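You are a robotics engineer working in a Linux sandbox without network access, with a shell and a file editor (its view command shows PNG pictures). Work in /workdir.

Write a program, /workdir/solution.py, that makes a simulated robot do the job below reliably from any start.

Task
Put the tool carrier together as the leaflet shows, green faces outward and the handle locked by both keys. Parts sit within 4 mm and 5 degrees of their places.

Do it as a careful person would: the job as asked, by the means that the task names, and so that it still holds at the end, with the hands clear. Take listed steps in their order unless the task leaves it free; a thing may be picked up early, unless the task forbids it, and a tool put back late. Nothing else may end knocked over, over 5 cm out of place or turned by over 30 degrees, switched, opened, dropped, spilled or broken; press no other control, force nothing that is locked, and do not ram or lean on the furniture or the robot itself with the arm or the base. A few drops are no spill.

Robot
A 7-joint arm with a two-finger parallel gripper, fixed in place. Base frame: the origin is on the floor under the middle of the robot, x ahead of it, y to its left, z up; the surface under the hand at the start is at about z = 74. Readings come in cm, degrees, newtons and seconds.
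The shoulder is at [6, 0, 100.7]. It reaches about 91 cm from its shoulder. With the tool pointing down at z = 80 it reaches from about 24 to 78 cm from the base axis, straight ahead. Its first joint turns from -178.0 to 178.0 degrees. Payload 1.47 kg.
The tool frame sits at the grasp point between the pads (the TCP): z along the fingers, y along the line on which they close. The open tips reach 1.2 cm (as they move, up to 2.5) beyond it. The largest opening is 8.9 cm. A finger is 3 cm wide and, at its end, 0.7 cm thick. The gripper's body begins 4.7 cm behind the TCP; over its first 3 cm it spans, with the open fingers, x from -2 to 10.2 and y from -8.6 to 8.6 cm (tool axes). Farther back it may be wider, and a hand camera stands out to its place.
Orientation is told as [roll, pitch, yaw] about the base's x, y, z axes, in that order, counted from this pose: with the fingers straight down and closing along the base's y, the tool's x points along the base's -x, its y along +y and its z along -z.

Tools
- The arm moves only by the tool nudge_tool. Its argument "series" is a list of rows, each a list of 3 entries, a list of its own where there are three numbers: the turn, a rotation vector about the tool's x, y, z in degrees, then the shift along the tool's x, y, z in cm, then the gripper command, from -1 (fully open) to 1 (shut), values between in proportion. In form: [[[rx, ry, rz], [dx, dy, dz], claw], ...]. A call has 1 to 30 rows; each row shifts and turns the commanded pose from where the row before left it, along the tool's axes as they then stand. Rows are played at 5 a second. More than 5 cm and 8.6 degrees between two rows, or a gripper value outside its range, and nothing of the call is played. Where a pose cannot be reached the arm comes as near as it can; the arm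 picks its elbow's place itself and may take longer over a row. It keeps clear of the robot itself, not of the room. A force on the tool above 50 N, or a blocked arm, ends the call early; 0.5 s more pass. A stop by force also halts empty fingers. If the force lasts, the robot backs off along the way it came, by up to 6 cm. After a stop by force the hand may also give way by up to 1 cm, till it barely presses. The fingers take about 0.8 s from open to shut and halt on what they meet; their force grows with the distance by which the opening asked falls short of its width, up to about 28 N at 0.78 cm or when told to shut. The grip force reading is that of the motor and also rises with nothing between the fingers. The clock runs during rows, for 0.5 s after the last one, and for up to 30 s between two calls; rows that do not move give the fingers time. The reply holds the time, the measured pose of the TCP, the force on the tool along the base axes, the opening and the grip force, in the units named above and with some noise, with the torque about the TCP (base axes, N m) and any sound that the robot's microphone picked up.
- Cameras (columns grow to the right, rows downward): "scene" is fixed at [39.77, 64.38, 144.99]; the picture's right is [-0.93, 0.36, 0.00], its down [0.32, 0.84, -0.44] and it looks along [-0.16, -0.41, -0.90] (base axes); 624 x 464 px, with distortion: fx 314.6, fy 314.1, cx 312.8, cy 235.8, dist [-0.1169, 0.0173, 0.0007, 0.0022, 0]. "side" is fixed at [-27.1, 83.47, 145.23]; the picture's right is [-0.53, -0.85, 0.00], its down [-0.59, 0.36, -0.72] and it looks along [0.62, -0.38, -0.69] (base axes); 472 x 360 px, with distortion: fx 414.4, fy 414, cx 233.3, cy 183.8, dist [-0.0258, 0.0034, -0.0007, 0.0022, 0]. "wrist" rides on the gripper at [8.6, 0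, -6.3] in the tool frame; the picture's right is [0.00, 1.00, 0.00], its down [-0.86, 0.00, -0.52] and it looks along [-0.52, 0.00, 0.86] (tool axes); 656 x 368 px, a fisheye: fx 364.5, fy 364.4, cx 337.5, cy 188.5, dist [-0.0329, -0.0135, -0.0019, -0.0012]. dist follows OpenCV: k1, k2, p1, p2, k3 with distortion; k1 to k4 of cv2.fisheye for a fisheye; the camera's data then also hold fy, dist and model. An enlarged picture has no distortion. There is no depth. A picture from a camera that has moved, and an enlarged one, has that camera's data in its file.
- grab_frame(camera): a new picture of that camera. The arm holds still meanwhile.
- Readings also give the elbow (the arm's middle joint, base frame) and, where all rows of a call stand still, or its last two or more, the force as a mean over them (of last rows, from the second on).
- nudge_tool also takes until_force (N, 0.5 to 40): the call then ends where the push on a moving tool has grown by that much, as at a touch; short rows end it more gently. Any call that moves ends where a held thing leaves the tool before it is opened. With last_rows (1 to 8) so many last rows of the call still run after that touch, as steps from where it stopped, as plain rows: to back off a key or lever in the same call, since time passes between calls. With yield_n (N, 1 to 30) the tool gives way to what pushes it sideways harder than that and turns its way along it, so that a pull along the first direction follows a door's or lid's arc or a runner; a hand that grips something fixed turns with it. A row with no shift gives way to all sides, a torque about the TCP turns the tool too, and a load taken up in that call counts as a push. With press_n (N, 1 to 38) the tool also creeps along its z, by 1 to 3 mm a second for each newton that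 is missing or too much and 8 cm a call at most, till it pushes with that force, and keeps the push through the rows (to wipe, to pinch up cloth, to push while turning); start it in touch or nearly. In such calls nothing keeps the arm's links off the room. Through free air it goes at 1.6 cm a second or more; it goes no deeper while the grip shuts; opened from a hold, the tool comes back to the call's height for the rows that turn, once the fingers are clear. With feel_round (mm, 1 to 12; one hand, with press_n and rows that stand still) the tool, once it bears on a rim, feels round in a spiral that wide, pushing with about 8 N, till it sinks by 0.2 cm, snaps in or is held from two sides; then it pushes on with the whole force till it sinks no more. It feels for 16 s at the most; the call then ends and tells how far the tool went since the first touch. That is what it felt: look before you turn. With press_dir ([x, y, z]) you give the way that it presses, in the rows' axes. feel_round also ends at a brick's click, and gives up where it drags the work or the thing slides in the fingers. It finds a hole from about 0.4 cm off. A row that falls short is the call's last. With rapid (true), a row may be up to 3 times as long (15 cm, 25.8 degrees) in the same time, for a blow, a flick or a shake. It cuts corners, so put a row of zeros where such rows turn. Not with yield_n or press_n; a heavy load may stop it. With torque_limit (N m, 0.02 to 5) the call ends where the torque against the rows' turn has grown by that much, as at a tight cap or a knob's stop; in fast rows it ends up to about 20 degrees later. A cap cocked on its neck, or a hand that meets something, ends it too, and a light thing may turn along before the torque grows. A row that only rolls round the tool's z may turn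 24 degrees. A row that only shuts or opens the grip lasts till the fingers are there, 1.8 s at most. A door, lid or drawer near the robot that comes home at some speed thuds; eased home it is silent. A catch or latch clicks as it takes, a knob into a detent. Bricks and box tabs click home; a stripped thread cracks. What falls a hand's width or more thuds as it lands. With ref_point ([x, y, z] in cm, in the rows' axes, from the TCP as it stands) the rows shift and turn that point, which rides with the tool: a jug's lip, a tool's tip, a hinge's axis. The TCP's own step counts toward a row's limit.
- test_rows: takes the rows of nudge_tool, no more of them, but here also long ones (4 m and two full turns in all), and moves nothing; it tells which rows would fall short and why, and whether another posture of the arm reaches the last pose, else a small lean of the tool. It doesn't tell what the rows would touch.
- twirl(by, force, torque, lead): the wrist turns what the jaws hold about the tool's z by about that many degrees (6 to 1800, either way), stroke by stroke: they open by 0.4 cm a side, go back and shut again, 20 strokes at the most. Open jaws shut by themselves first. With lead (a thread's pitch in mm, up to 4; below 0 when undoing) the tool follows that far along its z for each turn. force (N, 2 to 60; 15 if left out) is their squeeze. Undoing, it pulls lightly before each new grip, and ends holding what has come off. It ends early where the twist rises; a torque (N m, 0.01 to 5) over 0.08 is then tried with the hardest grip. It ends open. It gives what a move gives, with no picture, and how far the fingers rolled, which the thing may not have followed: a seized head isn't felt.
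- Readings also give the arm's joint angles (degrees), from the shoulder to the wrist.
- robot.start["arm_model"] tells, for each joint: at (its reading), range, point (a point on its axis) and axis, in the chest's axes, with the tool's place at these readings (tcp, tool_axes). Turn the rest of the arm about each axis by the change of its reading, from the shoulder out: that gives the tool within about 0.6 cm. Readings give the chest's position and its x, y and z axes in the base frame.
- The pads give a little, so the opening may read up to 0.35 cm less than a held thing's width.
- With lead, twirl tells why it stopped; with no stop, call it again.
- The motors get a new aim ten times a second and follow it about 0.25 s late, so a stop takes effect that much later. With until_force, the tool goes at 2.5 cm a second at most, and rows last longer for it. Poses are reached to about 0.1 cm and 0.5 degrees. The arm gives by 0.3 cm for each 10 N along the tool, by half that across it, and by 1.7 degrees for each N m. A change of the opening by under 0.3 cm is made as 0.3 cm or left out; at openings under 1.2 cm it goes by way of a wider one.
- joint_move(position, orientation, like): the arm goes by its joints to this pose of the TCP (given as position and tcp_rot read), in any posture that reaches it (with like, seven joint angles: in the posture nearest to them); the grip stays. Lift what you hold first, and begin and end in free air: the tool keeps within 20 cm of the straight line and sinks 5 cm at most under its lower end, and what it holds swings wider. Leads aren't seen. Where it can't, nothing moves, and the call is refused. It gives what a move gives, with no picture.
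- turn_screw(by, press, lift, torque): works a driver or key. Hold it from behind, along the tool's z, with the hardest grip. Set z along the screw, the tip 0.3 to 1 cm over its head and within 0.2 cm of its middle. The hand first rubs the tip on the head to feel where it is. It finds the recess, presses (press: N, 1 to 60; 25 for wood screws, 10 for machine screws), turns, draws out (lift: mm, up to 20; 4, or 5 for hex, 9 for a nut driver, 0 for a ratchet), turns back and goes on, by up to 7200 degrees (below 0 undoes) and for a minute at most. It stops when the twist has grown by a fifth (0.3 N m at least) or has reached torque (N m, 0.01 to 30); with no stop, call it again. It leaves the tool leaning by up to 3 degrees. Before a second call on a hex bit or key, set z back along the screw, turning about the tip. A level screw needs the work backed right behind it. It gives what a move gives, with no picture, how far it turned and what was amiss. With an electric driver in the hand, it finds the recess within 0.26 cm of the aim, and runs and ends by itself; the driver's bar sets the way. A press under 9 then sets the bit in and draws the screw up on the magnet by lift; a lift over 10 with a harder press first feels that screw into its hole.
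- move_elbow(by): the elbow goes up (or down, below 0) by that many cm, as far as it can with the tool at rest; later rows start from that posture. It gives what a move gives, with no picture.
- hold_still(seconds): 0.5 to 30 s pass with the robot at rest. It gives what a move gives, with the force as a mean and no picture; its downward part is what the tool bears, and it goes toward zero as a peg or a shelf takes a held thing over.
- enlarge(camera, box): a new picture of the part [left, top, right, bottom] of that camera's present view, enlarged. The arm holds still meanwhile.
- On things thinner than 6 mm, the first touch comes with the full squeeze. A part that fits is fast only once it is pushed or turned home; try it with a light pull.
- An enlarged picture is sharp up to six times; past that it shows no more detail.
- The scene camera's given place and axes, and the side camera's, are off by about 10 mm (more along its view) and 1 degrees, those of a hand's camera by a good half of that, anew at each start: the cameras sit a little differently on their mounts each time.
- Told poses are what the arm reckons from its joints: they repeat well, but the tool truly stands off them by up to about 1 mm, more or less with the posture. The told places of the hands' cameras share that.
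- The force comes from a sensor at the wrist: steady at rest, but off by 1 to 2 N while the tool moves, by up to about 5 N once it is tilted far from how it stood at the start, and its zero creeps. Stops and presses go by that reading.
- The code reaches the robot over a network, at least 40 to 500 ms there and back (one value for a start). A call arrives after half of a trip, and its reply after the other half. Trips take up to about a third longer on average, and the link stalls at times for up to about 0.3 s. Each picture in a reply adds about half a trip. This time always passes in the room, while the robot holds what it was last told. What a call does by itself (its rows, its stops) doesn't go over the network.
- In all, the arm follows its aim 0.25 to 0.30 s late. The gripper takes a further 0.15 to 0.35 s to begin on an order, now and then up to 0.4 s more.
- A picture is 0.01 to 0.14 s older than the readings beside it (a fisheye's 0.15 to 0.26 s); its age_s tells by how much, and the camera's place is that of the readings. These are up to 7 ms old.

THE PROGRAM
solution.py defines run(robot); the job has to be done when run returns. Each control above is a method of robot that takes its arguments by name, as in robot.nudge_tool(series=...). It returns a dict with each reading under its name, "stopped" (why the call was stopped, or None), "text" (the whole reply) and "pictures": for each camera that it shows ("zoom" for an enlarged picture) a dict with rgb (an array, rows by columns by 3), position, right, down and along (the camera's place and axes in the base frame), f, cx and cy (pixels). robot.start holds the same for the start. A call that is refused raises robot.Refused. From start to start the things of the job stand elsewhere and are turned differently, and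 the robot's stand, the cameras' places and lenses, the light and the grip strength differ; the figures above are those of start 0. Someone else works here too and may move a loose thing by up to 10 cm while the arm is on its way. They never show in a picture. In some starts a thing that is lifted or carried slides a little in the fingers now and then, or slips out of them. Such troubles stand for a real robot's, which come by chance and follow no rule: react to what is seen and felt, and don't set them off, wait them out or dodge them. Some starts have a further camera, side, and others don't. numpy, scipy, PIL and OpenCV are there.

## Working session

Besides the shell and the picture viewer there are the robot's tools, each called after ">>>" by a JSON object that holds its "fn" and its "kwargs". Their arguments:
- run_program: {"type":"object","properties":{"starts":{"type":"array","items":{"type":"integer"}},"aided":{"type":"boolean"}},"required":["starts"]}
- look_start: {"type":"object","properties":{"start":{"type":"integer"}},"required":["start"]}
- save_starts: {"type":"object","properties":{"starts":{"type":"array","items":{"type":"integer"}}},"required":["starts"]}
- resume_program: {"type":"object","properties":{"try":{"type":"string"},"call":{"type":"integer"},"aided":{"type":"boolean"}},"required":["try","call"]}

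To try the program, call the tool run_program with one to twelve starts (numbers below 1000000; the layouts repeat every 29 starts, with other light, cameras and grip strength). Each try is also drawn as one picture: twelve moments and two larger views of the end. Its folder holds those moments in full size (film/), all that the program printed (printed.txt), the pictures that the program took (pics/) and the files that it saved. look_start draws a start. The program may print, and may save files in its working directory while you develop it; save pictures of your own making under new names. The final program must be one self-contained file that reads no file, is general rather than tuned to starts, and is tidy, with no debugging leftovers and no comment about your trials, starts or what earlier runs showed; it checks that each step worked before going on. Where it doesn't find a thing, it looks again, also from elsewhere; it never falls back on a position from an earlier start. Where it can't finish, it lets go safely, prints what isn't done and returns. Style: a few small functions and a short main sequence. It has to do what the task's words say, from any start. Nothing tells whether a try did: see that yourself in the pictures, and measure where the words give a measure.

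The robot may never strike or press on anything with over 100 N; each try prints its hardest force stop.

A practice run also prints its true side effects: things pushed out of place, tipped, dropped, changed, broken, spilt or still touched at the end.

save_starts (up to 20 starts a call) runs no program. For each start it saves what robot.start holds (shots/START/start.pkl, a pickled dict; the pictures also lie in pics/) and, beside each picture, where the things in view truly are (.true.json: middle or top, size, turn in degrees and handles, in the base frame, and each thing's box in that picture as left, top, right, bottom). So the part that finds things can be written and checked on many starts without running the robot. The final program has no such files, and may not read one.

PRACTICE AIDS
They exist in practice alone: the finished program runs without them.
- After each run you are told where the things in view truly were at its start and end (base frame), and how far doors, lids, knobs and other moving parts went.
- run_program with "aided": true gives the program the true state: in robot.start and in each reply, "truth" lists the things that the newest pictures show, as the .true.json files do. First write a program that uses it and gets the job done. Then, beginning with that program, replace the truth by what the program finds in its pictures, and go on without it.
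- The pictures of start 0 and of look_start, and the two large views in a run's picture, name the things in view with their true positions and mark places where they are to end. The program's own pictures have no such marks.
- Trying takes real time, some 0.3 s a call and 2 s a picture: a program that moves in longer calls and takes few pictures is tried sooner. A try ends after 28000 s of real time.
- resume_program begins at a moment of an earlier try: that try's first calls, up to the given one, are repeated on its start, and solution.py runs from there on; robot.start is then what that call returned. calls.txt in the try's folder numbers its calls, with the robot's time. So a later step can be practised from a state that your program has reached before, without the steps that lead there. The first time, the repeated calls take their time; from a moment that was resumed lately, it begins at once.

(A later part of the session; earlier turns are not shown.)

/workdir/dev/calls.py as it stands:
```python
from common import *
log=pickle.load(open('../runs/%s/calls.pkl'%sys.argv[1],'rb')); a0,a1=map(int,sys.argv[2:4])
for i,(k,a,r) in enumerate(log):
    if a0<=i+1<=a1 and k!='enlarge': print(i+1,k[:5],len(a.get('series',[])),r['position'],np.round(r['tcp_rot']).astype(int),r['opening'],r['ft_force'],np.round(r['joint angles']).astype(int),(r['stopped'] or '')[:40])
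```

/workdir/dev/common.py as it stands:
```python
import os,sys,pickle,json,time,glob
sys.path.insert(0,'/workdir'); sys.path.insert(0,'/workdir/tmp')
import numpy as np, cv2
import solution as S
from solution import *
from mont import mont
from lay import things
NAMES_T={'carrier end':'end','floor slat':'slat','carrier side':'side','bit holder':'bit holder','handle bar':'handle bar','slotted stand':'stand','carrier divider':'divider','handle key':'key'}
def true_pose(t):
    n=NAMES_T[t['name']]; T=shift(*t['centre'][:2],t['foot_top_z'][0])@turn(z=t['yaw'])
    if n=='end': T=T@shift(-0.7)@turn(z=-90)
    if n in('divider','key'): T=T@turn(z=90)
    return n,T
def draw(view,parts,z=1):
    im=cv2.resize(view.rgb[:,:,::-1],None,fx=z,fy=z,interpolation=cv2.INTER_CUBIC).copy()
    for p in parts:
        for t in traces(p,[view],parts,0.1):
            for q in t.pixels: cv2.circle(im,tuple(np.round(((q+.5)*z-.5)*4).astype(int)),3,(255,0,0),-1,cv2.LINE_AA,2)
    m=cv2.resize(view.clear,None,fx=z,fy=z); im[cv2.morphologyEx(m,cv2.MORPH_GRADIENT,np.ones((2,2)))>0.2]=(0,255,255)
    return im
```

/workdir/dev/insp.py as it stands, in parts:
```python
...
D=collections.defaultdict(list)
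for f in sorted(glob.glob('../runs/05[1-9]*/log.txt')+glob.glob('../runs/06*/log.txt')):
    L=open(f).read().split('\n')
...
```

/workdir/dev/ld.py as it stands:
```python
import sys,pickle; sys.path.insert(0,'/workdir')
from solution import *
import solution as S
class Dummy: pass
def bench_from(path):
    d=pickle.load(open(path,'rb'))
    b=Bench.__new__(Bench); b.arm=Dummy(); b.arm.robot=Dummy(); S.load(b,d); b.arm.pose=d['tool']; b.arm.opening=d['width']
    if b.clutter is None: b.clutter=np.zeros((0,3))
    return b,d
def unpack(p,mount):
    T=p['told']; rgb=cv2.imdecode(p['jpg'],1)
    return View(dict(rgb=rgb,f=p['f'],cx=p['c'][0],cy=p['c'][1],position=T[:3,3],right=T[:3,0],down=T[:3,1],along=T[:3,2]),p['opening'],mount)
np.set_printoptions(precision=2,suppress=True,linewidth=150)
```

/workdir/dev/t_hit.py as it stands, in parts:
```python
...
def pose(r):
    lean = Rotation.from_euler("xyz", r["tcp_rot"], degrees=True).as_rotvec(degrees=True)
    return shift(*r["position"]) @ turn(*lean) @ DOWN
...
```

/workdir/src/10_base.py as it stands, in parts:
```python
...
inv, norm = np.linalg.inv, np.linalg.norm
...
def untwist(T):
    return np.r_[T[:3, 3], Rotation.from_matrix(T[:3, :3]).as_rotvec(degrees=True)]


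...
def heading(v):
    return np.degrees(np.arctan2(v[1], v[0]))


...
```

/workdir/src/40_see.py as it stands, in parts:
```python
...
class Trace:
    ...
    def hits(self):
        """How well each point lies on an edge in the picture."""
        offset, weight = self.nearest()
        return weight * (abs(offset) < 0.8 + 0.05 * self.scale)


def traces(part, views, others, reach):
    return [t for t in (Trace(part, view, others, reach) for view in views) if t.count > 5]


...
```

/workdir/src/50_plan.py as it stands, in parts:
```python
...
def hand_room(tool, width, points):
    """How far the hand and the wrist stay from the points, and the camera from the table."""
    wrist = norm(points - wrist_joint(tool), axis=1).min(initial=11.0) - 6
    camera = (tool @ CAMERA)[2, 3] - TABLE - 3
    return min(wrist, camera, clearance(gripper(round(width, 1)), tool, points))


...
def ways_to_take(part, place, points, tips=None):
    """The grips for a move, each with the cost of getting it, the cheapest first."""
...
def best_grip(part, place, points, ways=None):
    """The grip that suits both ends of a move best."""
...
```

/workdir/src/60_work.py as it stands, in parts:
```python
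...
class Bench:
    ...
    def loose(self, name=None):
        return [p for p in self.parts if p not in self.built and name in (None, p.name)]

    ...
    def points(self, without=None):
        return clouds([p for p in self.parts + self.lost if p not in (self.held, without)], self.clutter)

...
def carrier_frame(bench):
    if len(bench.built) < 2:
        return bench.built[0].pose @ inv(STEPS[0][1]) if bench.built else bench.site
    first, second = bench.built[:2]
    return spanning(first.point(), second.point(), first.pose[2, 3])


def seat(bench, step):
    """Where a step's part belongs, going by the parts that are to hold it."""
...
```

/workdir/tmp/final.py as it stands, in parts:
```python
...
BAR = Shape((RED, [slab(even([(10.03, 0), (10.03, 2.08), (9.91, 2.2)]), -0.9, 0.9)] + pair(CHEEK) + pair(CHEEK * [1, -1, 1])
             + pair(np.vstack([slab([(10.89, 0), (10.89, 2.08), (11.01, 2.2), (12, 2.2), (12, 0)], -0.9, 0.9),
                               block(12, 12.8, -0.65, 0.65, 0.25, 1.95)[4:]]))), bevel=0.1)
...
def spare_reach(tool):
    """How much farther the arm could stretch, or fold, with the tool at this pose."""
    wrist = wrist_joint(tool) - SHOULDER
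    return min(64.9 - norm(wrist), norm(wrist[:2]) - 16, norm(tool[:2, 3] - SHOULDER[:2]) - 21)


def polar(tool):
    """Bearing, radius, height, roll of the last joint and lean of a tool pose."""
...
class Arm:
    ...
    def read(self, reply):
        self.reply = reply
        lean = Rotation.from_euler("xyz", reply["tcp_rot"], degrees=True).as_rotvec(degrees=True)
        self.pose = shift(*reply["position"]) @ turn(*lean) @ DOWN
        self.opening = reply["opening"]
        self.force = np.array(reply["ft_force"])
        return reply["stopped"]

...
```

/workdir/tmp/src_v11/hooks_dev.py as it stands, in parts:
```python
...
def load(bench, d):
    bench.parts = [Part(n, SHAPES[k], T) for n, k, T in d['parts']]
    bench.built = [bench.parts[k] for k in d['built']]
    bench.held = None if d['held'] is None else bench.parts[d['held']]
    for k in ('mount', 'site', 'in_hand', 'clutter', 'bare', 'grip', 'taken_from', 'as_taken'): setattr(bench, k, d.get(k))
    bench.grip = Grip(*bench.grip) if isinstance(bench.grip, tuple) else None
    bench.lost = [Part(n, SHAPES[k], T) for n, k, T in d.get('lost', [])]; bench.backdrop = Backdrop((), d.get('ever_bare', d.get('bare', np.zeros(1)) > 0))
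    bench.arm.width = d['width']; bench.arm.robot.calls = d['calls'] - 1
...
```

```bash
cd /workdir; awk '/== state 10 /{p=1} p' runs/061_start73/log.txt | grep -v "   also" | head -120 | cut -c1-220
```

```text
== state 10 call 477 time 1086.30 cpu 59
pick handle bar 2.34 [-3.14  0.    3.01] [0. 0. 1.] 2.70 0 [ 80.17  71.98  77.05 -27.86  -4.67  -8.85]
   go [-0.04 -0.    0.03 -0.13 -0.21  0.1 ] [ 0.2 -0.4 -0.2] 
  sight handle bar [-0.07 -0.03  0.    0.    0.   -0.01]
  there handle bar 0.90 #72
   go [ 0.03 -0.02  0.04 -0.13 -0.2   0.09] [ 0.1 -0.4 -0.1] 
  there handle bar 0.86 #73
   go [ 0.03 -0.01 -0.01 -0.13 -0.2   0.09] [ 0.2 -0.4  0. ] 
  grip 1.81 1.80 [ 0.3 -0.3 -0.1]
   go [ 0.01  0.03 -0.07  0.08 -0.    0.1 ] [ 0.2 -0.6 -0.8] 
   go [-0.03 -0.02 -0.01 -0.03 -0.2   0.2 ] [ 0.1 -0.3 -0.7] 
   refit end 4 8 4 8 [ 0. -0.  0. -0.  0.  0.] 
  measure 0.71 [ 0.   -0.05 -0.01  0.   -0.05  0.02] carrier [ 0. -0.  0. -0.  0. -0.] #74
  bar 23.65 21.30 False 0 [0. 0. 0.]
   STOP 489 stopped in row 14: the force on the tool changed by as much as was asked; the commanded po
  slide 2.35 [0.01 0.01 0.06] force 0.28 [ 0.1 -0.3 -0.1] [0.03, -0.01, -0.02] True
   refit end 4 8 4 8 [ 0. -0.  0. -0.  0.  0.] 
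  measure 0.72 [ 0.   -0.05 -0.01  0.   -0.06  0.01] carrier [ 0.  0.  0. -0. -0. -0.] #75
  wobble 1.57 [ 0.  -0.3 -0.9] False
   refit end 4 8 4 8 [ 0.  0.  0. -0.  0.  0.] 
  measure 0.71 [ 0.   -0.06 -0.    0.   -0.02  0.04] carrier [ 0. -0.  0. -0. -0. -0.] #76
  bar 21.05 15.00 True 1 [-0.1  0.  -0.2]
  slide 6.05 [-0.    0.   -0.01] force 0.29 [ 0.3 -0.1  0.1] [0.04, 0.03, -0.03] False
   refit end 4.05 567.80 13.74 759.00 [-3.28 -0.47 -0.   -0.    0.    1.33] 
  measure 0.69 [ 0.   -0.03 -0.    0.   -0.02  0.02] carrier [-0.  0. -0. -0. -0.  0.] #77
  bar 15.07 9.30 False 1 [ 0.2 -0.1 -0.1]
  slide 5.77 [ 0.01 -0.   -0.  ] force -0.22 [-0.3  0.   0.2] [0.07, 0.01, -0.03] False
   refit end 39.93 625.40 100.10 640.40 [-1.23  0.02 -0.    0.   -0.    0.25] TAKEN
  measure 0.71 [ 0.   -0.05 -0.    0.   -0.01  0.03] carrier [-1.14  0.1  -0.   -0.   -0.   -0.31] #78
  bar 8.25 9.30 False 1 [-0.1 -0.1  0.1]
  slide -1.05 [-0. -0.  0.] force 0.07 [ 0.  -0.1 -0.2] [0.07, -0.02, -0.03] False
   refit end 128.59 881.80 75.35 802.80 [0.16 0.5  0.   0.   0.   2.7 ] 
  measure 0.69 [ 0.   -0.06 -0.    0.   -0.01  0.04] carrier [-0.06 -0.03 -0.   -0.   -0.   -0.36] #79
   go [ 0.01  0.01 -0.04 -0.1   0.    0.  ] [ 0.  -0.5 -0.3] 
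   go [-0.01 -0.04  0.05  0.12 -0.   -0.1 ] [ 0.2 -0.2 -0.4] 
  sight handle bar [ 0.14  0.01 -0.   -0.   -0.    0.65]
  there handle bar 0.64 #80
   go [ 0.05 -0.18 -0.02 -0.29 -0.1   0.16] [ 0.2 -0.6 -0.8] 
  there handle bar 0.43 #81
TROUBLE 10 the handle bar is not where it was
== state T2 call 505 time 1150.80 cpu 61
   go [-0.04  0.13 -0.04  0.15  0.1  -0.09] [ 0.3 -0.3 -0.8] 
   go [ 0.01  0.04 -0.05 -0.1  -0.   -0.  ] [ 0.1 -0.3 -0.5] 
   go [-0.02  0.03  0.07  0.05  0.1   0.09] [ 0.1 -0.4 -0.8] 
  unwind [36.8, 18.5, 59.3, 91.4, -23.4, 49.1, 14.0] ((0.15578767877868996), (0.10000000000000177))
   go [ 0.01  0.   -0.01 -0.    0.   -0.  ] [ 0.6 -0.5 -0.5] 
   elbow [84.8, 10.4, 2.6, 92.6, -0.7, 46.0, 0.7] [  9.35  64.71 111.23]
   elbow [-11.2, 11.5, 20.6, 91.7, -6.3, 46.7, 3.8] [ 70.48   7.99 111.27]
   elbow [60.5, -2.8, 4.2, 94.9, -13.9, 87.3, 88.4] [ 30.98  39.29 112.82]
tour 3 call 547
   refit end 431.16 2081.60 504.10 2103.40 [ 0.73  0.01 -0.01  0.   -0.    0.06] TAKEN
carrier [(0.05), (0.26), (0.28), (0.29), (0.3), (0.48), (0.46), (0.24), (0.75), (0.25)]
  confirm side 0.48
  confirm side 0.54
  confirm end 0.02
  confirm stand 0.96
  confirm divider 0.75
  confirm divider 0.19
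  confirm key 0.76
  confirm key 0.76
  confirm slat 0.32
  confirm slat 0.27
  confirm slat 0.34
  confirm bit holder 0.19
  confirm end 0.25
detect side [(0.78), (0.62), (0.01), (0.02), (0.01), (0.49), (0.01), (0.01), (0.49), (0.08), (0.1), (0.46), (0.08), (0.2), (0.08), (0.11), (0.11), (0.13), (0.22), (0.33), (0.02)]
detect end [(0.66), (0.72), (0.67), (0.23), (0.37), (0.2), (0.24), (0.3), (0.3), (0.25), (0.33), (0.04), (0.05), (0.28), (0.03), (0.28), (0.31), (0.05), (0.19), (0.03), (0.34)]
detect slat [(0.0), (0.52), (0.02), (0.03), (0.44), (0.02), (0.02), (0.0), (0.01), (0.0), (0.0), (0.4), (0.0), (0.0), (0.02), (0.0), (0.0), (0.14), (0.4), (0.14), (0.43), (0.38), (0.4), (0.44), (0.4), (0.48), (0.23), (0.
detect handle bar [(0.0), (0.09), (0.0), (0.0), (0.0), (0.01), (0.0), (0.0), (0.0), (0.0), (0.0)]
detect bit holder [(0.47), (0.45), (0.31), (0.31), (0.43), (0.35), (0.01), (0.24), (0.36), (0.42), (0.0)]
detect divider [(0.41), (0.34), (0.4), (0.33), (0.5), (0.17), (0.31), (0.0), (0.43), (0.0), (0.44)]
hunt [('slat', (0.52)), ('handle bar', (0.86)), ('bit holder', (0.84)), ('divider', (0.75))]
hunt [('slat', (0.49))]
mount [ 0.51 -0.13 -0.57 -0.19 -0.02 -0.39] 11 missing ['slat', 'slat', 'slat']
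  STOCK handle bar [54.87 39.84 86.17] [0.09 0.01 1.  ] err 0.00 tilt 5.20 5.20
== state 0 call 573 time 1307.50 cpu 148
site 1.17 19.68 [57.15 18.8 ] 130.18 0
site 2.62 22.22 [57.6  21.75] 142.86 0
site 3.34 28.82 [21.06 50.81] 133.49 0
site 3.98 22.44 [16.67 54.97] 139.02 0
site 4.20 23.03 [18.66 62.23] -141.50 0
site 4.39 22.89 [21.55 61.57] -154.17 0
site 4.75 40.90 [56.38 24.45] 155.89 0
site 5.20 24.21 [22.3  59.82] -135.24 0
ends [((19.7), (11.4)), ((22.2), (11.4)), ((22.4), (11.4))]
hemmed end ['side', 'side']
parking side 1.82
pick side 0.63 [0.   0.   5.68] [-0.  0.  1.] 3.20 0 [55.44 57.67 79.67 82.05  0.   -0.01]
   go [ 0.02 -0.02 -0.03  0.21 -0.    0.19] [ 0.2 -0.9 -0.2] 
  sight side [ 0.01  0.1  -0.   -0.    0.   -0.04]
  there side 0.90 #82
   go [ 0.05  0.01 -0.01  0.21 -0.    0.15] [ 0.2 -0.6 -0.6] 
  there side 0.93 #83
   go [-0.05  0.05 -0.04  0.21 -0.    0.15] [ 0.2 -0.7 -0.2] 
  grip 1.20 1.20 [ 0.5 -0.4 -0.2]
   go [-0.02 -0.02 -0.03 -0.    0.    0.  ] [ 0.5 -0.3 -1.4] 
   go [ 0.01 -0.05  0.01  0.   -0.2   0.15] [ 0.1 -0.4 -1.2] 
   refit side 4 8 15.66 19.80 [ 0.09 -0.01 -0.2   0.    1.05 -0.01] 
  measure 0.87 [ 0.02  0.06  0.   -0.01  0.02 -0.03] carrier  #84
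   go [-0.    0.05 -0.02  0.01 -0.17  0.18] [ 0.4 -0.6 -1.1] 
   go [ 0.   -0.07  0.02  0.01 -0.07  0.18] [ 0.2 -0.5 -0.9] 
   go [ 0.02 -0.03 -0.11  0.01  0.03  0.18] [ 0.2 -1.   1. ] 
  lower [-0.03 -0.03  0.11 -0.01  0.03 -0.18] [ 0.2 -1.   1. ]
   go [-0.02  0.02 -0.04  0.    0.1  -0.  ] [ 0.3 -0.3 -0.4] 
   go [ 0.04 -0.04 -0.03  0.    0.   -0.  ] [ 0.3 -0.4 -0.4] 
hemmed end ['side']
parking side 6.57
pick side 0.59 [0.   0.   5.68] [-0.  0.  1.] 3.20 0 [ 54.21  68.13  79.67 -96.69  -0.     0.  ]
   go [ 0.01  0.01 -0.03  0.1  -0.3  -0.17] [ 0.3 -0.4 -0.2] 
  sight side [-0.01  0.06  0.    0.   -0.   -0.08]
  there side 0.90 #85
   go [ 0.08  0.01  0.05 -0.1   0.    0.05] [ 0.4 -0.4 -0.3] 
  there side 0.92 #86
   go [ 0.    0.    0.02 -0.1   0.    0.05] [ 0.5 -0.4 -0.4] 
  grip 1.20 1.20 [ 0.8 -0.2 -0.2]
   go [-0.    0.    0.01 -0.1   0.   -0.  ] [ 0.4 -0.8 -1.1] 
   go [0.01 0.02 0.02 0.1  0.1  0.1 ] [ 0.4 -0.6 -1.2] 
   refit side 4 8 14.00 18.00 [ 0.12 -0.   -0.12 -0.    0.21  0.  ] 
  measure 0.87 [ 0.11  0.06  0.01 -0.01  0.09 -0.03] carrier  #87
   go [ 0.02  0.02 -0.02  0.11  0.19  0.13] [ 0.3 -0.5 -1.3] 
```

View /workdir/runs/061_start73/film.png

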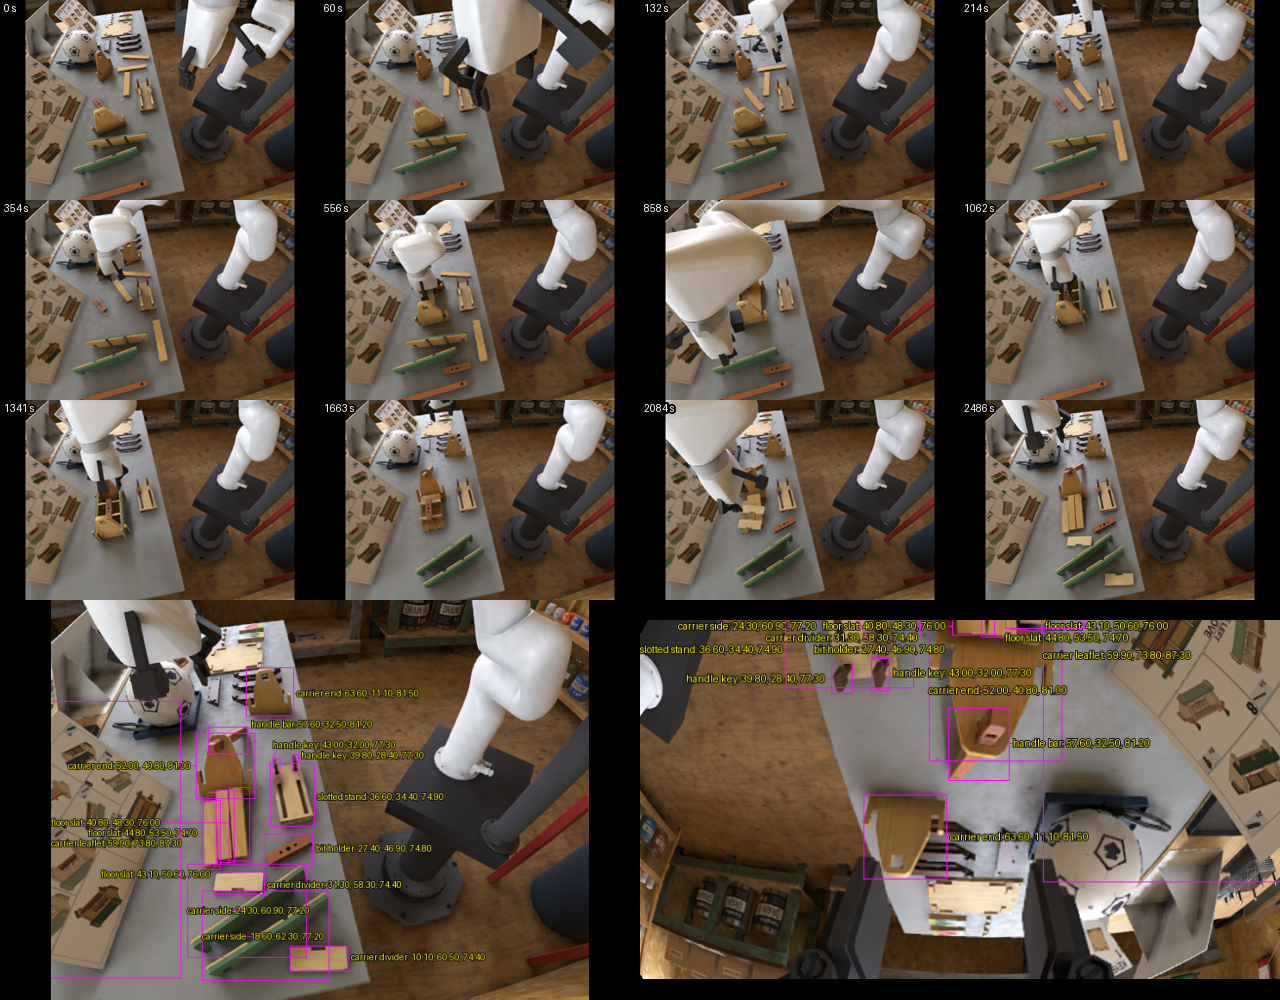

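```bash
cd /workdir/dev; python3 snap.py 061_start73 74 75 76 77 78 79; python3 calls.py 061_start73 486 500 | cut -c1-200; python3 - <<'E'
from ld import *
b,d=bench_from('../runs/061_start73/state10.pkl'); F=carrier_frame(b); print(F[:3,3],heading(F[:,0]))
b2,d=bench_from('../runs/061_start73/stateT3.pkl')
import glob
d=pickle.load(open('../runs/061_start73/tour4.pkl','rb'))
print([l for l in open('../runs/061_start73/log.txt') if l.startswith('pick end')])
for n in (74,75,76,77,78,79):
    d=pickle.load(open('../runs/061_start73/snap%03d.pkl'%n,'rb')); P=d['parts']; bar=P[d['held']][2]
    print(n, untwist(inv(F)@bar))
E
```

```text
486 nudge 29 [66.19, 28.78, 94.72] [  0  10 -43] 1.81 [0.0, -0.5, -0.7] [  19   50    8   46    3   88 -113] 
487 nudge 3 [66.77, 29.01, 88.78] [  0  10 -43] 1.81 [0.1, -0.3, -0.7] [  18   52    8   53    2   80 -114] 
489 nudge 27 [65.99, 29.75, 88.7] [  0  10 -43] 1.81 [0.2, -0.6, -0.8] [  20   50    6   55    4   78 -114] stopped in row 14: the force on the tool
491 nudge 30 [64.9, 30.8, 88.78] [  0  10 -43] 1.81 [0.0, -0.3, -0.9] [  21   49    6   58    4   77 -113] 
493 nudge 24 [60.45, 34.79, 88.77] [  0  10 -43] 1.81 [0.3, -0.4, -0.8] [  24   42    8   69    4   72 -108] 
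495 nudge 23 [56.3, 38.67, 88.72] [  0  10 -42] 1.81 [0.0, -0.4, -0.6] [  28   39    9   76    4   68 -104] 
497 nudge 8 [57.06, 37.95, 88.75] [  0  10 -43] 1.81 [0.0, -0.5, -0.8] [  27   39    9   75    4   68 -105] 
499 nudge 1 [57.06, 37.95, 88.78] [  0  10 -43] 2.39 [0.0, -0.4, -0.3] [  27   39    9   75    4   68 -105] 
500 nudge 3 [57.07, 37.96, 90.82] [  0  10 -43] 2.39 [0.0, -0.5, -0.3] [  27   38    9   73    4   71 -104] 
[47.05 47.1  74.02] 137.50078921554473
['pick end 0.00 [ 0.    0.   13.53] [-0. -0.  1.] 3.40 0 [59.9  64.68 87.56  0.32  0.01 -0.01]\n', 'pick end 0.12 [-0.86  0.   13.91] [0. 0. 1.] 3.40 0 [28.1  69.31 87.94 78.97 19.65 -3.8 ]\n', 'pick end 0.00 [ 0.    0.   13.53] [-0.  0.  1.] 3.40 0 [  17.61   57.77   87.54 -133.     -0.      0.  ]\n', 'pick end 0.00 [ 0.    0.   13.53] [ 0. -0.  1.] 3.40 0 [ 62.97  64.74  87.53 164.51  -0.    -0.  ]\n']
74 [-23.66   0.06  11.69  -0.     0.25  -0.19]
75 [-22.58   0.04  11.61  -0.     0.15  -0.09]
76 [-21.06   0.03  11.7    0.1    0.12  -0.04]
77 [-15.09   0.06  11.69   0.1    0.12  -0.06]
78 [-9.41  0.03 11.64  0.1   0.11  0.04]
79 [-10.45   0.05  11.67   0.1    0.11  -0.05]
```

View /workdir/tmp/m.png

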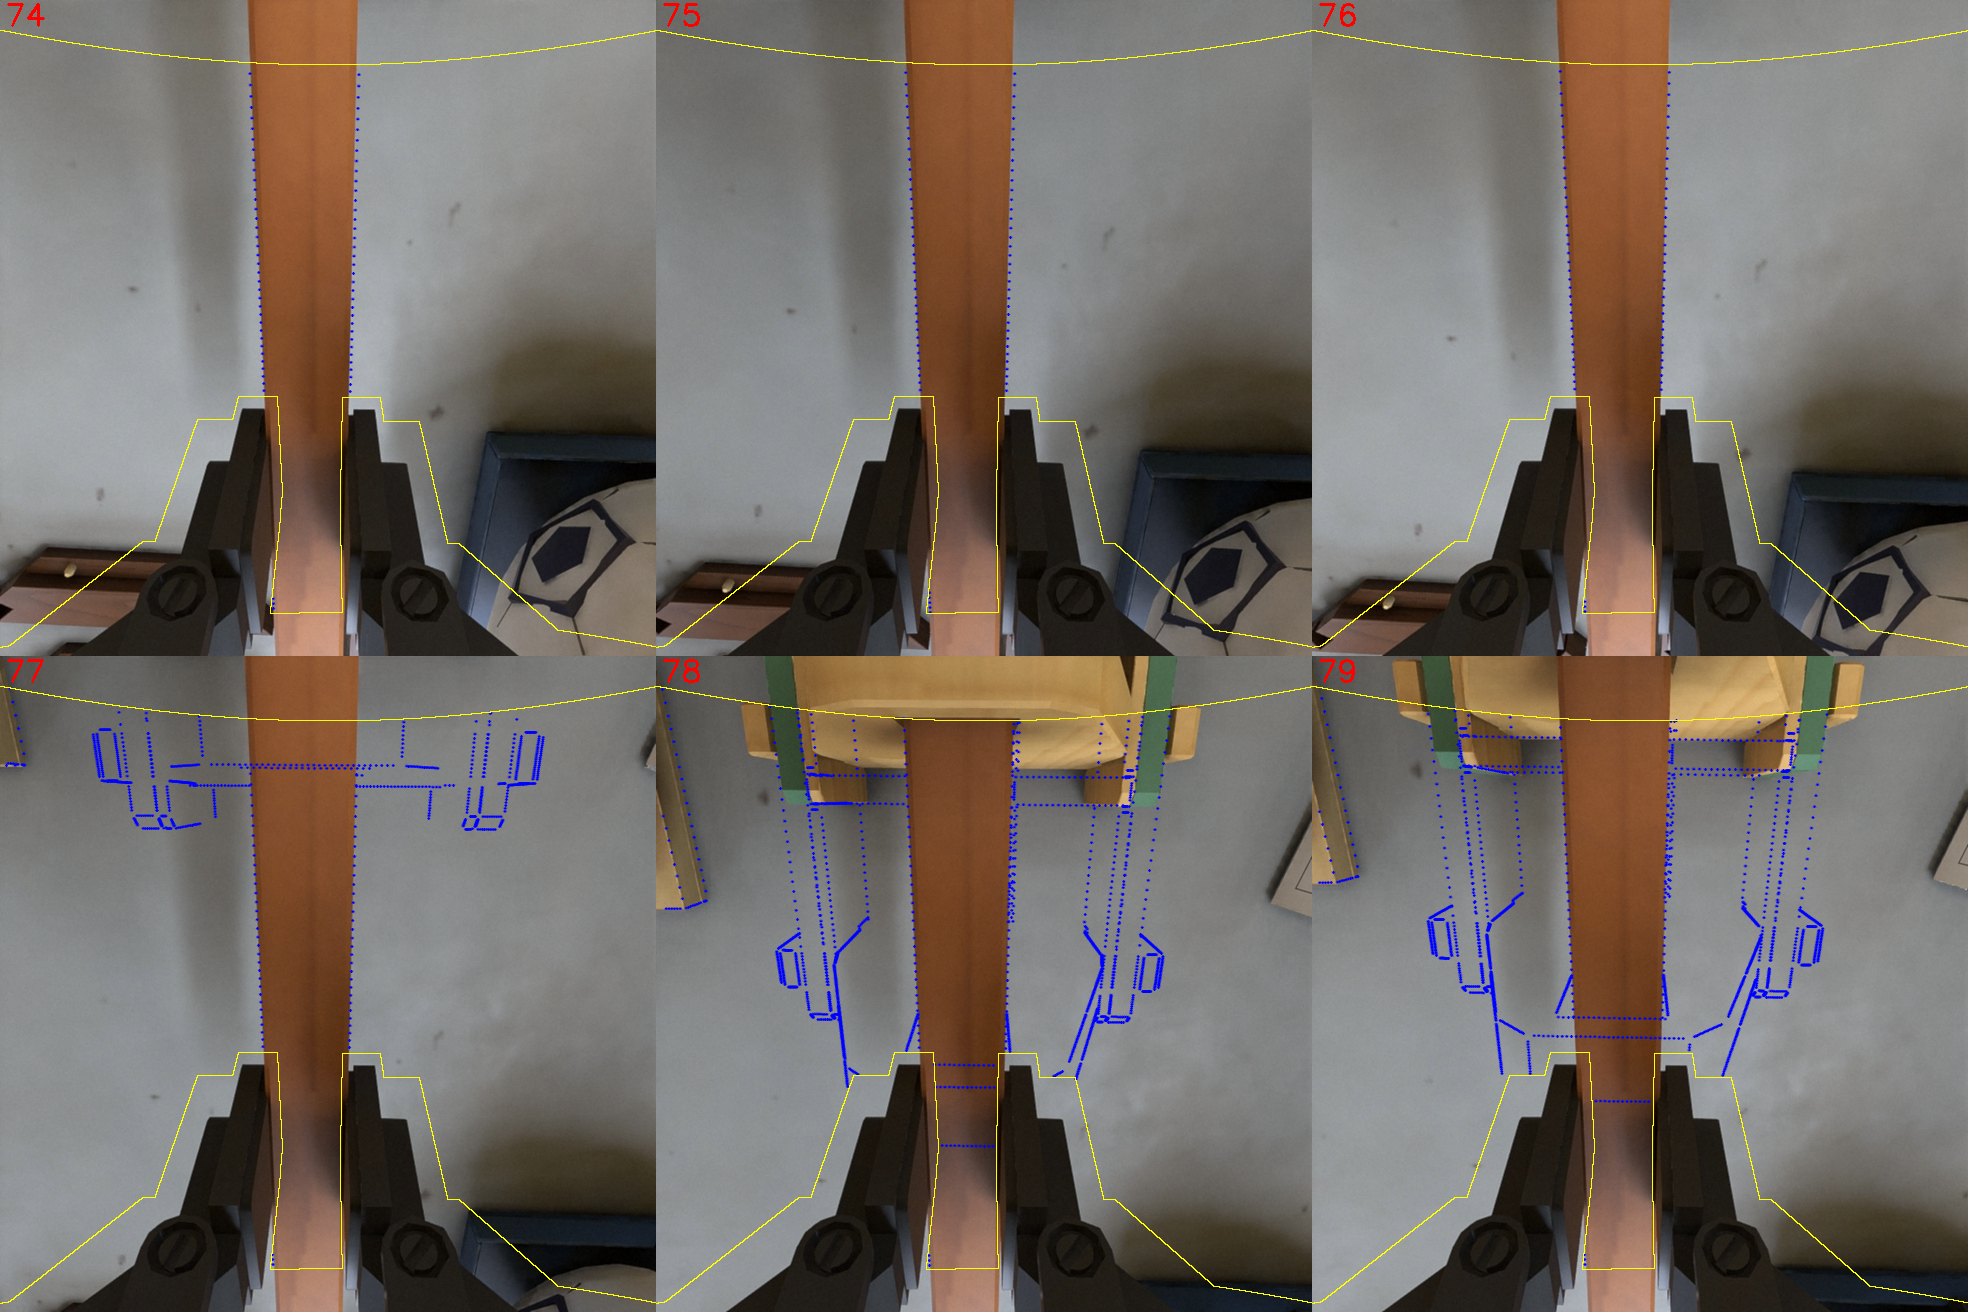

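```bash
cd /workdir; python3 - <<'E'
import glob,re,numpy as np
for f in sorted(glob.glob('runs/05[1-8]*/log.txt')+glob.glob('runs/06*/log.txt')):
    L=open(f).read().split('\n'); out=[]
    for k,l in enumerate(L):
        if l.startswith('pick handle bar'):
            v=[float(x) for x in re.findall(r'-?\d+\.?\d*',l.split('] ')[-1])]; g=re.findall(r'-?\d+\.?\d*',l)
            out.append('| cost %s r %.0f lean %.0f'%(g[0],v[-5],np.hypot(*v[-2:])))
        if l.startswith('  bar ') and 'True' in l: out.append('C%s'%l.split()[1])
        if l.startswith('  wobble'): out.append('W')
        if l.startswith('  measure') and 'carrier [' in l and out:
            c=[float(x) for x in l.split('carrier [')[1].split(']')[0].split()]
            if abs(c[0])>0.35: out.append('drag%.1f'%c[0])
        if l.startswith('TROUBLE 10'): out.append('T')
        if l.startswith('== state 11'): break
    print(f.split('/')[1],' '.join(out))
E
```

```text
051_start29 | cost 0.98 r 73 lean 40 W C2.46
051_start31 | cost 0.72 r 61 lean 30 W C2.44
051_start37 | cost 1.12 r 74 lean 40 W C2.47
051_start52 | cost 1.07 r 75 lean 45 W C21.02 W C2.43
051_start57 | cost 0.72 r 68 lean 40
052_start33 | cost 0.23 r 66 lean 40 W C2.47
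052_start34 | cost 0.44 r 64 lean 40 W C2.53
052_start47 | cost 0.44 r 60 lean 40 W C20.96 W C2.47
052_start50 | cost 0.42 r 64 lean 40 C10.28
052_start54 | cost 0.50 r 64 lean 40 W C20.98 W C2.62
053_start30 | cost 0.62 r 55 lean 40 W drag1.6 C23.30 W drag1.5 C23.30 W drag1.6 C23.30 W drag1.6 C23.30 W drag1.6 T | cost 0.15 r 60 lean 45 W drag0.6 C4.70 W drag0.6 C4.70 W drag0.7 C4.70 W drag1.1 C4.70 W C2.58
053_start32 | cost 0.43 r 51 lean 40 W C2.45
053_start35 | cost 0.46 r 64 lean 45
053_start36 | cost 0.93 r 63 lean 40
053_start38 | cost 1.08 r 64 lean 40
054_start39 | cost 0.55 r 63 lean 40 C9.48 W C2.47
054_start40 | cost 0.29 r 66 lean 40 W C21.01 W C2.67
054_start41 | cost 0.63 r 67 lean 40 T | cost 0.41 r 61 lean 40 T | cost 0.79 r 61 lean 40 W C2.46
054_start42 | cost 0.37 r 61 lean 40 W C2.60
054_start43 
055_start43 | cost 0.34 r 64 lean 40
055_start44 | cost 1.01 r 71 lean 40 W C2.48
055_start45 | cost 0.39 r 77 lean 40 W C21.02 W C2.45
055_start46 | cost 0.52 r 74 lean 40 W C21.11 W C2.57
055_start48 | cost 1.05 r 64 lean 40 W C2.60
056_start49 | cost 0.75 r 53 lean 30 W C2.47
056_start51 | cost 0.19 r 62 lean 40 W C21.07 W C2.44
056_start53 | cost 0.48 r 77 lean 40 W C20.97 C9.46
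056_start55 | cost 0.39 r 67 lean 40 W C2.62
056_start56 | cost 0.35 r 64 lean 40 C9.44
057_start58 | cost 1.14 r 74 lean 30
057_start59 | cost 0.46 r 55 lean 40 W C21.01 C11.95 C9.57 W C2.40
057_start60 | cost 0.67 r 61 lean 30 T | cost 0.82 r 48 lean 52 | cost 0.80 r 50 lean 45 | cost 0.15 r 50 lean 45 W C2.44
057_start61 | cost 0.45 r 51 lean 40 W C21.02
057_start62 | cost 0.21 r 66 lean 40 W C21.38
058_start63 | cost 0.42 r 64 lean 40 W C20.96 W C2.49
058_start64 | cost 0.45 r 64 lean 40 W C2.39
058_start65 | cost 0.89 r 63 lean 45 T | cost 0.40 r 59 lean 40 W C21.05
058_start66 | cost 1.09 r 74 lean 40 W C21.12
058_start67 | cost 1.04 r 64 lean 40 W C2.45
060_start68 | cost 0.53 r 63 lean 40 W C21.05 W C2.45
060_start69 | cost 0.39 r 66 lean 40 W drag-1.5 C23.30 W drag-1.1 C23.30 W C20.96
060_start70 | cost 0.71 r 68 lean 30 W C21.00 C10.48 W C2.52
060_start71 | cost 0.46 r 61 lean 40 T | cost 0.44 r 57 lean 40
060_start72 | cost 0.38 r 64 lean 40 W C20.99 W C2.50
061_start73 | cost 2.34 r 72 lean 10 W C21.05 drag-1.1 T
061_start74 | cost 0.38 r 77 lean 40 W C2.52
061_start75 | cost 0.51 r 74 lean 40 W C21.02
061_start76 | cost 0.36 r 60 lean 40 W C21.03 W C2.41
061_start77 | cost 1.16 r 64 lean 40 W C21.22 W C2.48
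```

```bash
cd /workdir/dev; cat > t_cs.py <<'E'
from ld import *
import glob,re
from multiprocessing import Pool
def one(f):
    L=open(f).read(); r=f[:-8]; out=[]
    if '== state 10' not in L: return r
    part=L[L.index('== state 10'):L.index('== state 11') if '== state 11' in L else None]
    for n in re.findall(r'measure .*carrier \[.*#(\d+)',part)[:14]:
        b,d=bench_from(r+'/snap%03d.pkl'%int(n))
        if b.held.shape is not BAR: continue
        v=[unpack(d,b.mount)]
        T=[t for p in b.built for t in traces(p,v,b.parts,0.2)]
        tot=sum((0.4+0.6*t.rim).sum() for t in T); h=sum(t.hits().sum() for t in T)
        out.append('%.2f/%d'%((h+60)/(tot+100),tot))
    return r[8:]+' '+' '.join(out)
fs=sorted(glob.glob('../runs/05[3-8]*/log.txt')+glob.glob('../runs/06*/log.txt'))
with Pool(2) as P:
    for o in P.imap(one,fs): print(o,flush=True)
E
OMP_NUM_THREADS=1 OPENBLAS_NUM_THREADS=1 timeout 500 python3 t_cs.py; grep -h "^pick" ../runs/05*/log.txt ../runs/06*/log.txt | awk '{for(i=2;i<=NF;i++) if ($i ~ /^[0-9]/) {if ($i>=5) print; break}}' | head -20; python3 - <<'E'
from ld import *
b,d=bench_from('../runs/061_start73/state10.pkl'); bar=b.loose('handle bar')[0]; pts=b.points(bar); place=seat(b,10)
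for w in ways_to_take(bar,place,pts):
    T=bar.pose@w.pose; print('%.2f'%w.cost, polar(T), 'spare %.1f'%spare_reach(T), 'room %.2f'%hand_room(T,w.opening,pts), '%.2f'%best_grip(bar,place,pts,[w]).cost)
E
```

```text
053_start30 0.87/312 0.88/370 0.88/369 0.87/372 0.87/368 0.89/363 0.88/352 0.88/390 0.88/390 0.88/353 0.88/352 0.60/0 0.87/441 0.88/512
053_start32 0.85/332 0.86/489 0.84/795 0.88/993 0.81/540 0.84/782 0.84/1016 0.85/1346 0.87/1261 0.88/1107
053_start35 0.84/423 0.87/513 0.83/782 0.88/1278 0.87/495 0.86/1163 0.84/1279 0.89/1251 0.89/1088
053_start36 0.85/330 0.88/484 0.87/773 0.82/1026 0.88/535 0.87/765 0.87/1025 0.87/1026 0.90/1180
053_start38 0.87/344 0.87/489 0.80/786 0.83/1045 0.88/542 0.85/778 0.87/1036 0.88/1259 0.88/1142
054_start39 0.87/381 0.86/500 0.86/812 0.87/1181 0.87/1174 0.86/1175 0.89/533 0.87/988 0.88/1395 0.87/1376 0.87/1340 0.87/1303
054_start40 0.88/353 0.85/489 0.89/504 0.79/795 0.92/1035 0.89/536 0.89/963 0.89/969 0.86/1351 0.87/1262 0.90/1139
054_start41 0.86/274 0.86/363 0.60/0 0.87/286 0.89/447 0.87/716 0.77/1163 0.60/0 0.81/527 0.85/507 0.85/633 0.85/757 0.85/1023
054_start42 0.87/311 0.89/477 0.85/733 0.92/1211 0.91/1224 0.88/498 0.86/1208 0.86/1305 0.88/1300 0.90/1240 0.90/1163
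../runs/054_start43
055_start43 0.88/310 0.88/471 0.87/733 0.90/1146 0.88/516 0.84/1214 0.89/1271 0.88/1206 0.88/1109
055_start44 0.85/368 0.87/494 0.87/791 0.80/1028 0.88/534 0.86/757 0.88/984 0.89/1366 0.89/1297 0.89/1172
055_start45 0.89/422 0.83/488 0.89/511 0.89/800 0.90/1039 0.90/555 0.88/795 0.90/1018 0.86/1021 0.87/1216 0.90/1207
055_start46 0.87/346 0.83/488 0.87/500 0.84/786 0.84/1035 0.88/536 0.83/1285 0.83/1317 0.85/1347 0.88/1254 0.86/1138
055_start48 0.83/220 0.87/387 0.88/679 0.90/1103 0.89/487 0.85/1137 0.87/1255 0.86/1295 0.89/1290 0.89/1131
056_start49 0.81/132 0.85/305 0.86/1051 0.87/1204 0.88/529 0.85/1322 0.88/1321 0.89/1310 0.90/1234 0.91/1182
056_start51 0.88/300 0.89/431 0.90/482 0.87/736 0.76/1291 0.89/507 0.87/1173 0.88/1277 0.88/1301 0.89/1269 0.87/1207
056_start53 0.90/379 0.89/487 0.90/508 0.87/789 0.84/1140 0.89/1126 0.90/530 0.88/1311 0.90/1325 0.87/1246 0.86/1316
056_start55 0.88/319 0.89/482 0.83/753 0.90/1183 0.89/498 0.87/1231 0.91/1282 0.80/1271 0.90/1229 0.89/1133
056_start56 0.88/383 0.89/505 0.89/807 0.85/1120 0.88/1085 0.89/550 0.90/979 0.88/1370 0.88/1265 0.87/1196
057_start58 0.68/28 0.81/172 0.86/910 0.90/968 0.89/489 0.85/1101 0.85/1251 0.87/1252 0.87/1140
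057_start59 0.87/373 0.82/490 0.86/505 0.85/810 0.85/875 0.82/1039 0.84/1049 0.84/558 0.82/794 0.83/843 0.87/1047 0.86/1015 0.87/1159
057_start60 0.60/0 0.60/0 0.89/407 0.91/503 0.87/773 0.92/1054 0.90/507 0.88/1204 0.86/1322 0.88/1291 0.90/1235 0.92/1084
057_start61 0.87/400 0.88/494 0.86/509 0.80/800 0.86/1070 0.87/551 0.83/977 0.83/1349 0.86/1266 0.85/1183
057_start62 0.88/320 0.87/461 0.89/486 0.84/749 0.82/1235 0.88/520 0.87/1235 0.88/1324 0.89/1270 0.90/1149
058_start63 0.82/355 0.78/483 0.84/499 0.86/762 0.77/1197 0.86/527 0.86/1255 0.85/1297 0.87/1312 0.90/1244 0.89/1134
058_start64 0.87/263 0.89/436 0.87/777 0.90/1128 0.89/475 0.86/1139 0.86/1250 0.87/1243 0.89/1209 0.89/1081
058_start65 0.87/333 0.84/458 0.89/489 0.88/753 0.87/978 0.86/526 0.84/1254 0.87/1303 0.86/1232 0.87/1099
058_start66 0.88/418 0.88/492 0.88/512 0.83/807 0.82/1231 0.88/545 0.86/1361 0.88/1379 0.89/1328 0.88/1364
058_start67 0.87/368 0.88/493 0.85/792 0.88/1041 0.86/538 0.87/1324 0.88/1325 0.89/1316 0.89/1234 0.89/1170
060_start68 0.85/353 0.78/482 0.86/492 0.82/762 0.86/1023 0.85/523 0.82/1246 0.80/1336 0.80/1338 0.82/1257 0.81/1118
060_start69 0.86/346 0.88/449 0.88/437 0.87/453 0.87/484 0.87/444 0.87/504 0.77/792 0.88/1033 0.87/532 0.87/969 0.88/1320 0.83/1233 0.85/1174
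060_start70 0.74/57 0.84/194 0.85/247 0.88/1009 0.84/934 0.86/920 0.86/381 0.88/994 0.76/1019 0.87/960 0.86/957 0.87/904
060_start71 0.87/345 0.88/484 0.85/778 0.87/966 0.87/532 0.87/762 0.88/1326 0.89/1243 0.88/1078
060_start72 0.87/245 0.87/371 0.90/447 0.88/709 0.72/1113 0.74/1108 0.89/499 0.85/1190 0.84/1315 0.84/1310 0.88/1315 0.87/1085
061_start73 0.60/0 0.60/0 0.60/0 0.09/559 0.16/1103 0.16/1115
061_start74 0.89/351 0.89/491 0.87/783 0.82/1204 0.89/526 0.87/1302 0.90/1297 0.90/1299 0.89/1198 0.92/1111
061_start75 0.86/325 0.85/465 0.89/491 0.88/766 0.88/987 0.89/525 0.88/1266 0.88/1307 0.90/1234 0.89/1114
061_start76 0.88/340 0.84/477 0.88/494 0.86/745 0.90/995 0.90/972 0.88/530 0.88/935 0.87/1328 0.88/1320 0.89/1240 0.88/1101
061_start77 0.87/397 0.82/503 0.84/519 0.83/821 0.87/1078 0.86/569 0.83/808 0.87/1035 0.87/1014 0.86/1006 0.87/1213
pick slat 9.79 [4.18 0.   3.04] [ 0.02 -0.13  0.99] 5.00 0 [ 49.37  54.08  78.58 114.14 -14.22   1.95]
pick side 5.07 [5.5  0.   7.08] [0. 0. 1.] 3.20 0 [ 37.92  55.07  81.14 -24.29  -0.03   0.01]
0.99 [ 80.61  70.94  77.22 -28.31 -18.96 -35.23] spare 13.3 room 0.84 21.26
1.03 [ 80.48  71.26  77.26 -28.17 -14.16 -26.46] spare 10.9 room 0.84 21.32
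1.27 [ 80.68  70.79  77.17 -28.38 -21.38 -39.6 ] spare 14.1 room 0.86 21.37
1.36 [ 80.33  71.61  77.2  -28.02  -9.39 -17.67] spare 7.8 room 0.70 21.63
1.66 [ 80.17  71.98  77.05 -27.86  -4.67  -8.85] spare 4.2 room 0.70 2.34
2.39 [ 80.    72.37  76.82 -27.7    0.01  -0.01] spare 0.1 room 0.70 2.92
20.00 [ 77.62  78.66  77.22 154.68  17.11  36.15] spare -22.3 room 0.91 40.27
20.15 [ 77.57  78.81  77.17 154.74  19.22  40.69] spare -24.3 room 0.91 40.25
20.30 [ 77.74  78.34  77.26 154.57  12.89  27.08] spare -18.0 room 0.71 40.59
20.60 [ 77.86  77.98  77.2  154.44   8.64  18.03] spare -13.6 room 0.23 40.87
20.90 [ 78.    77.59  77.05 154.31   4.34   9.  ] spare -9.1 room 0.11 21.58
21.20 [ 78.14  77.2   76.82 154.16   0.01  -0.01] spare -4.7 room 0.11 21.73
```

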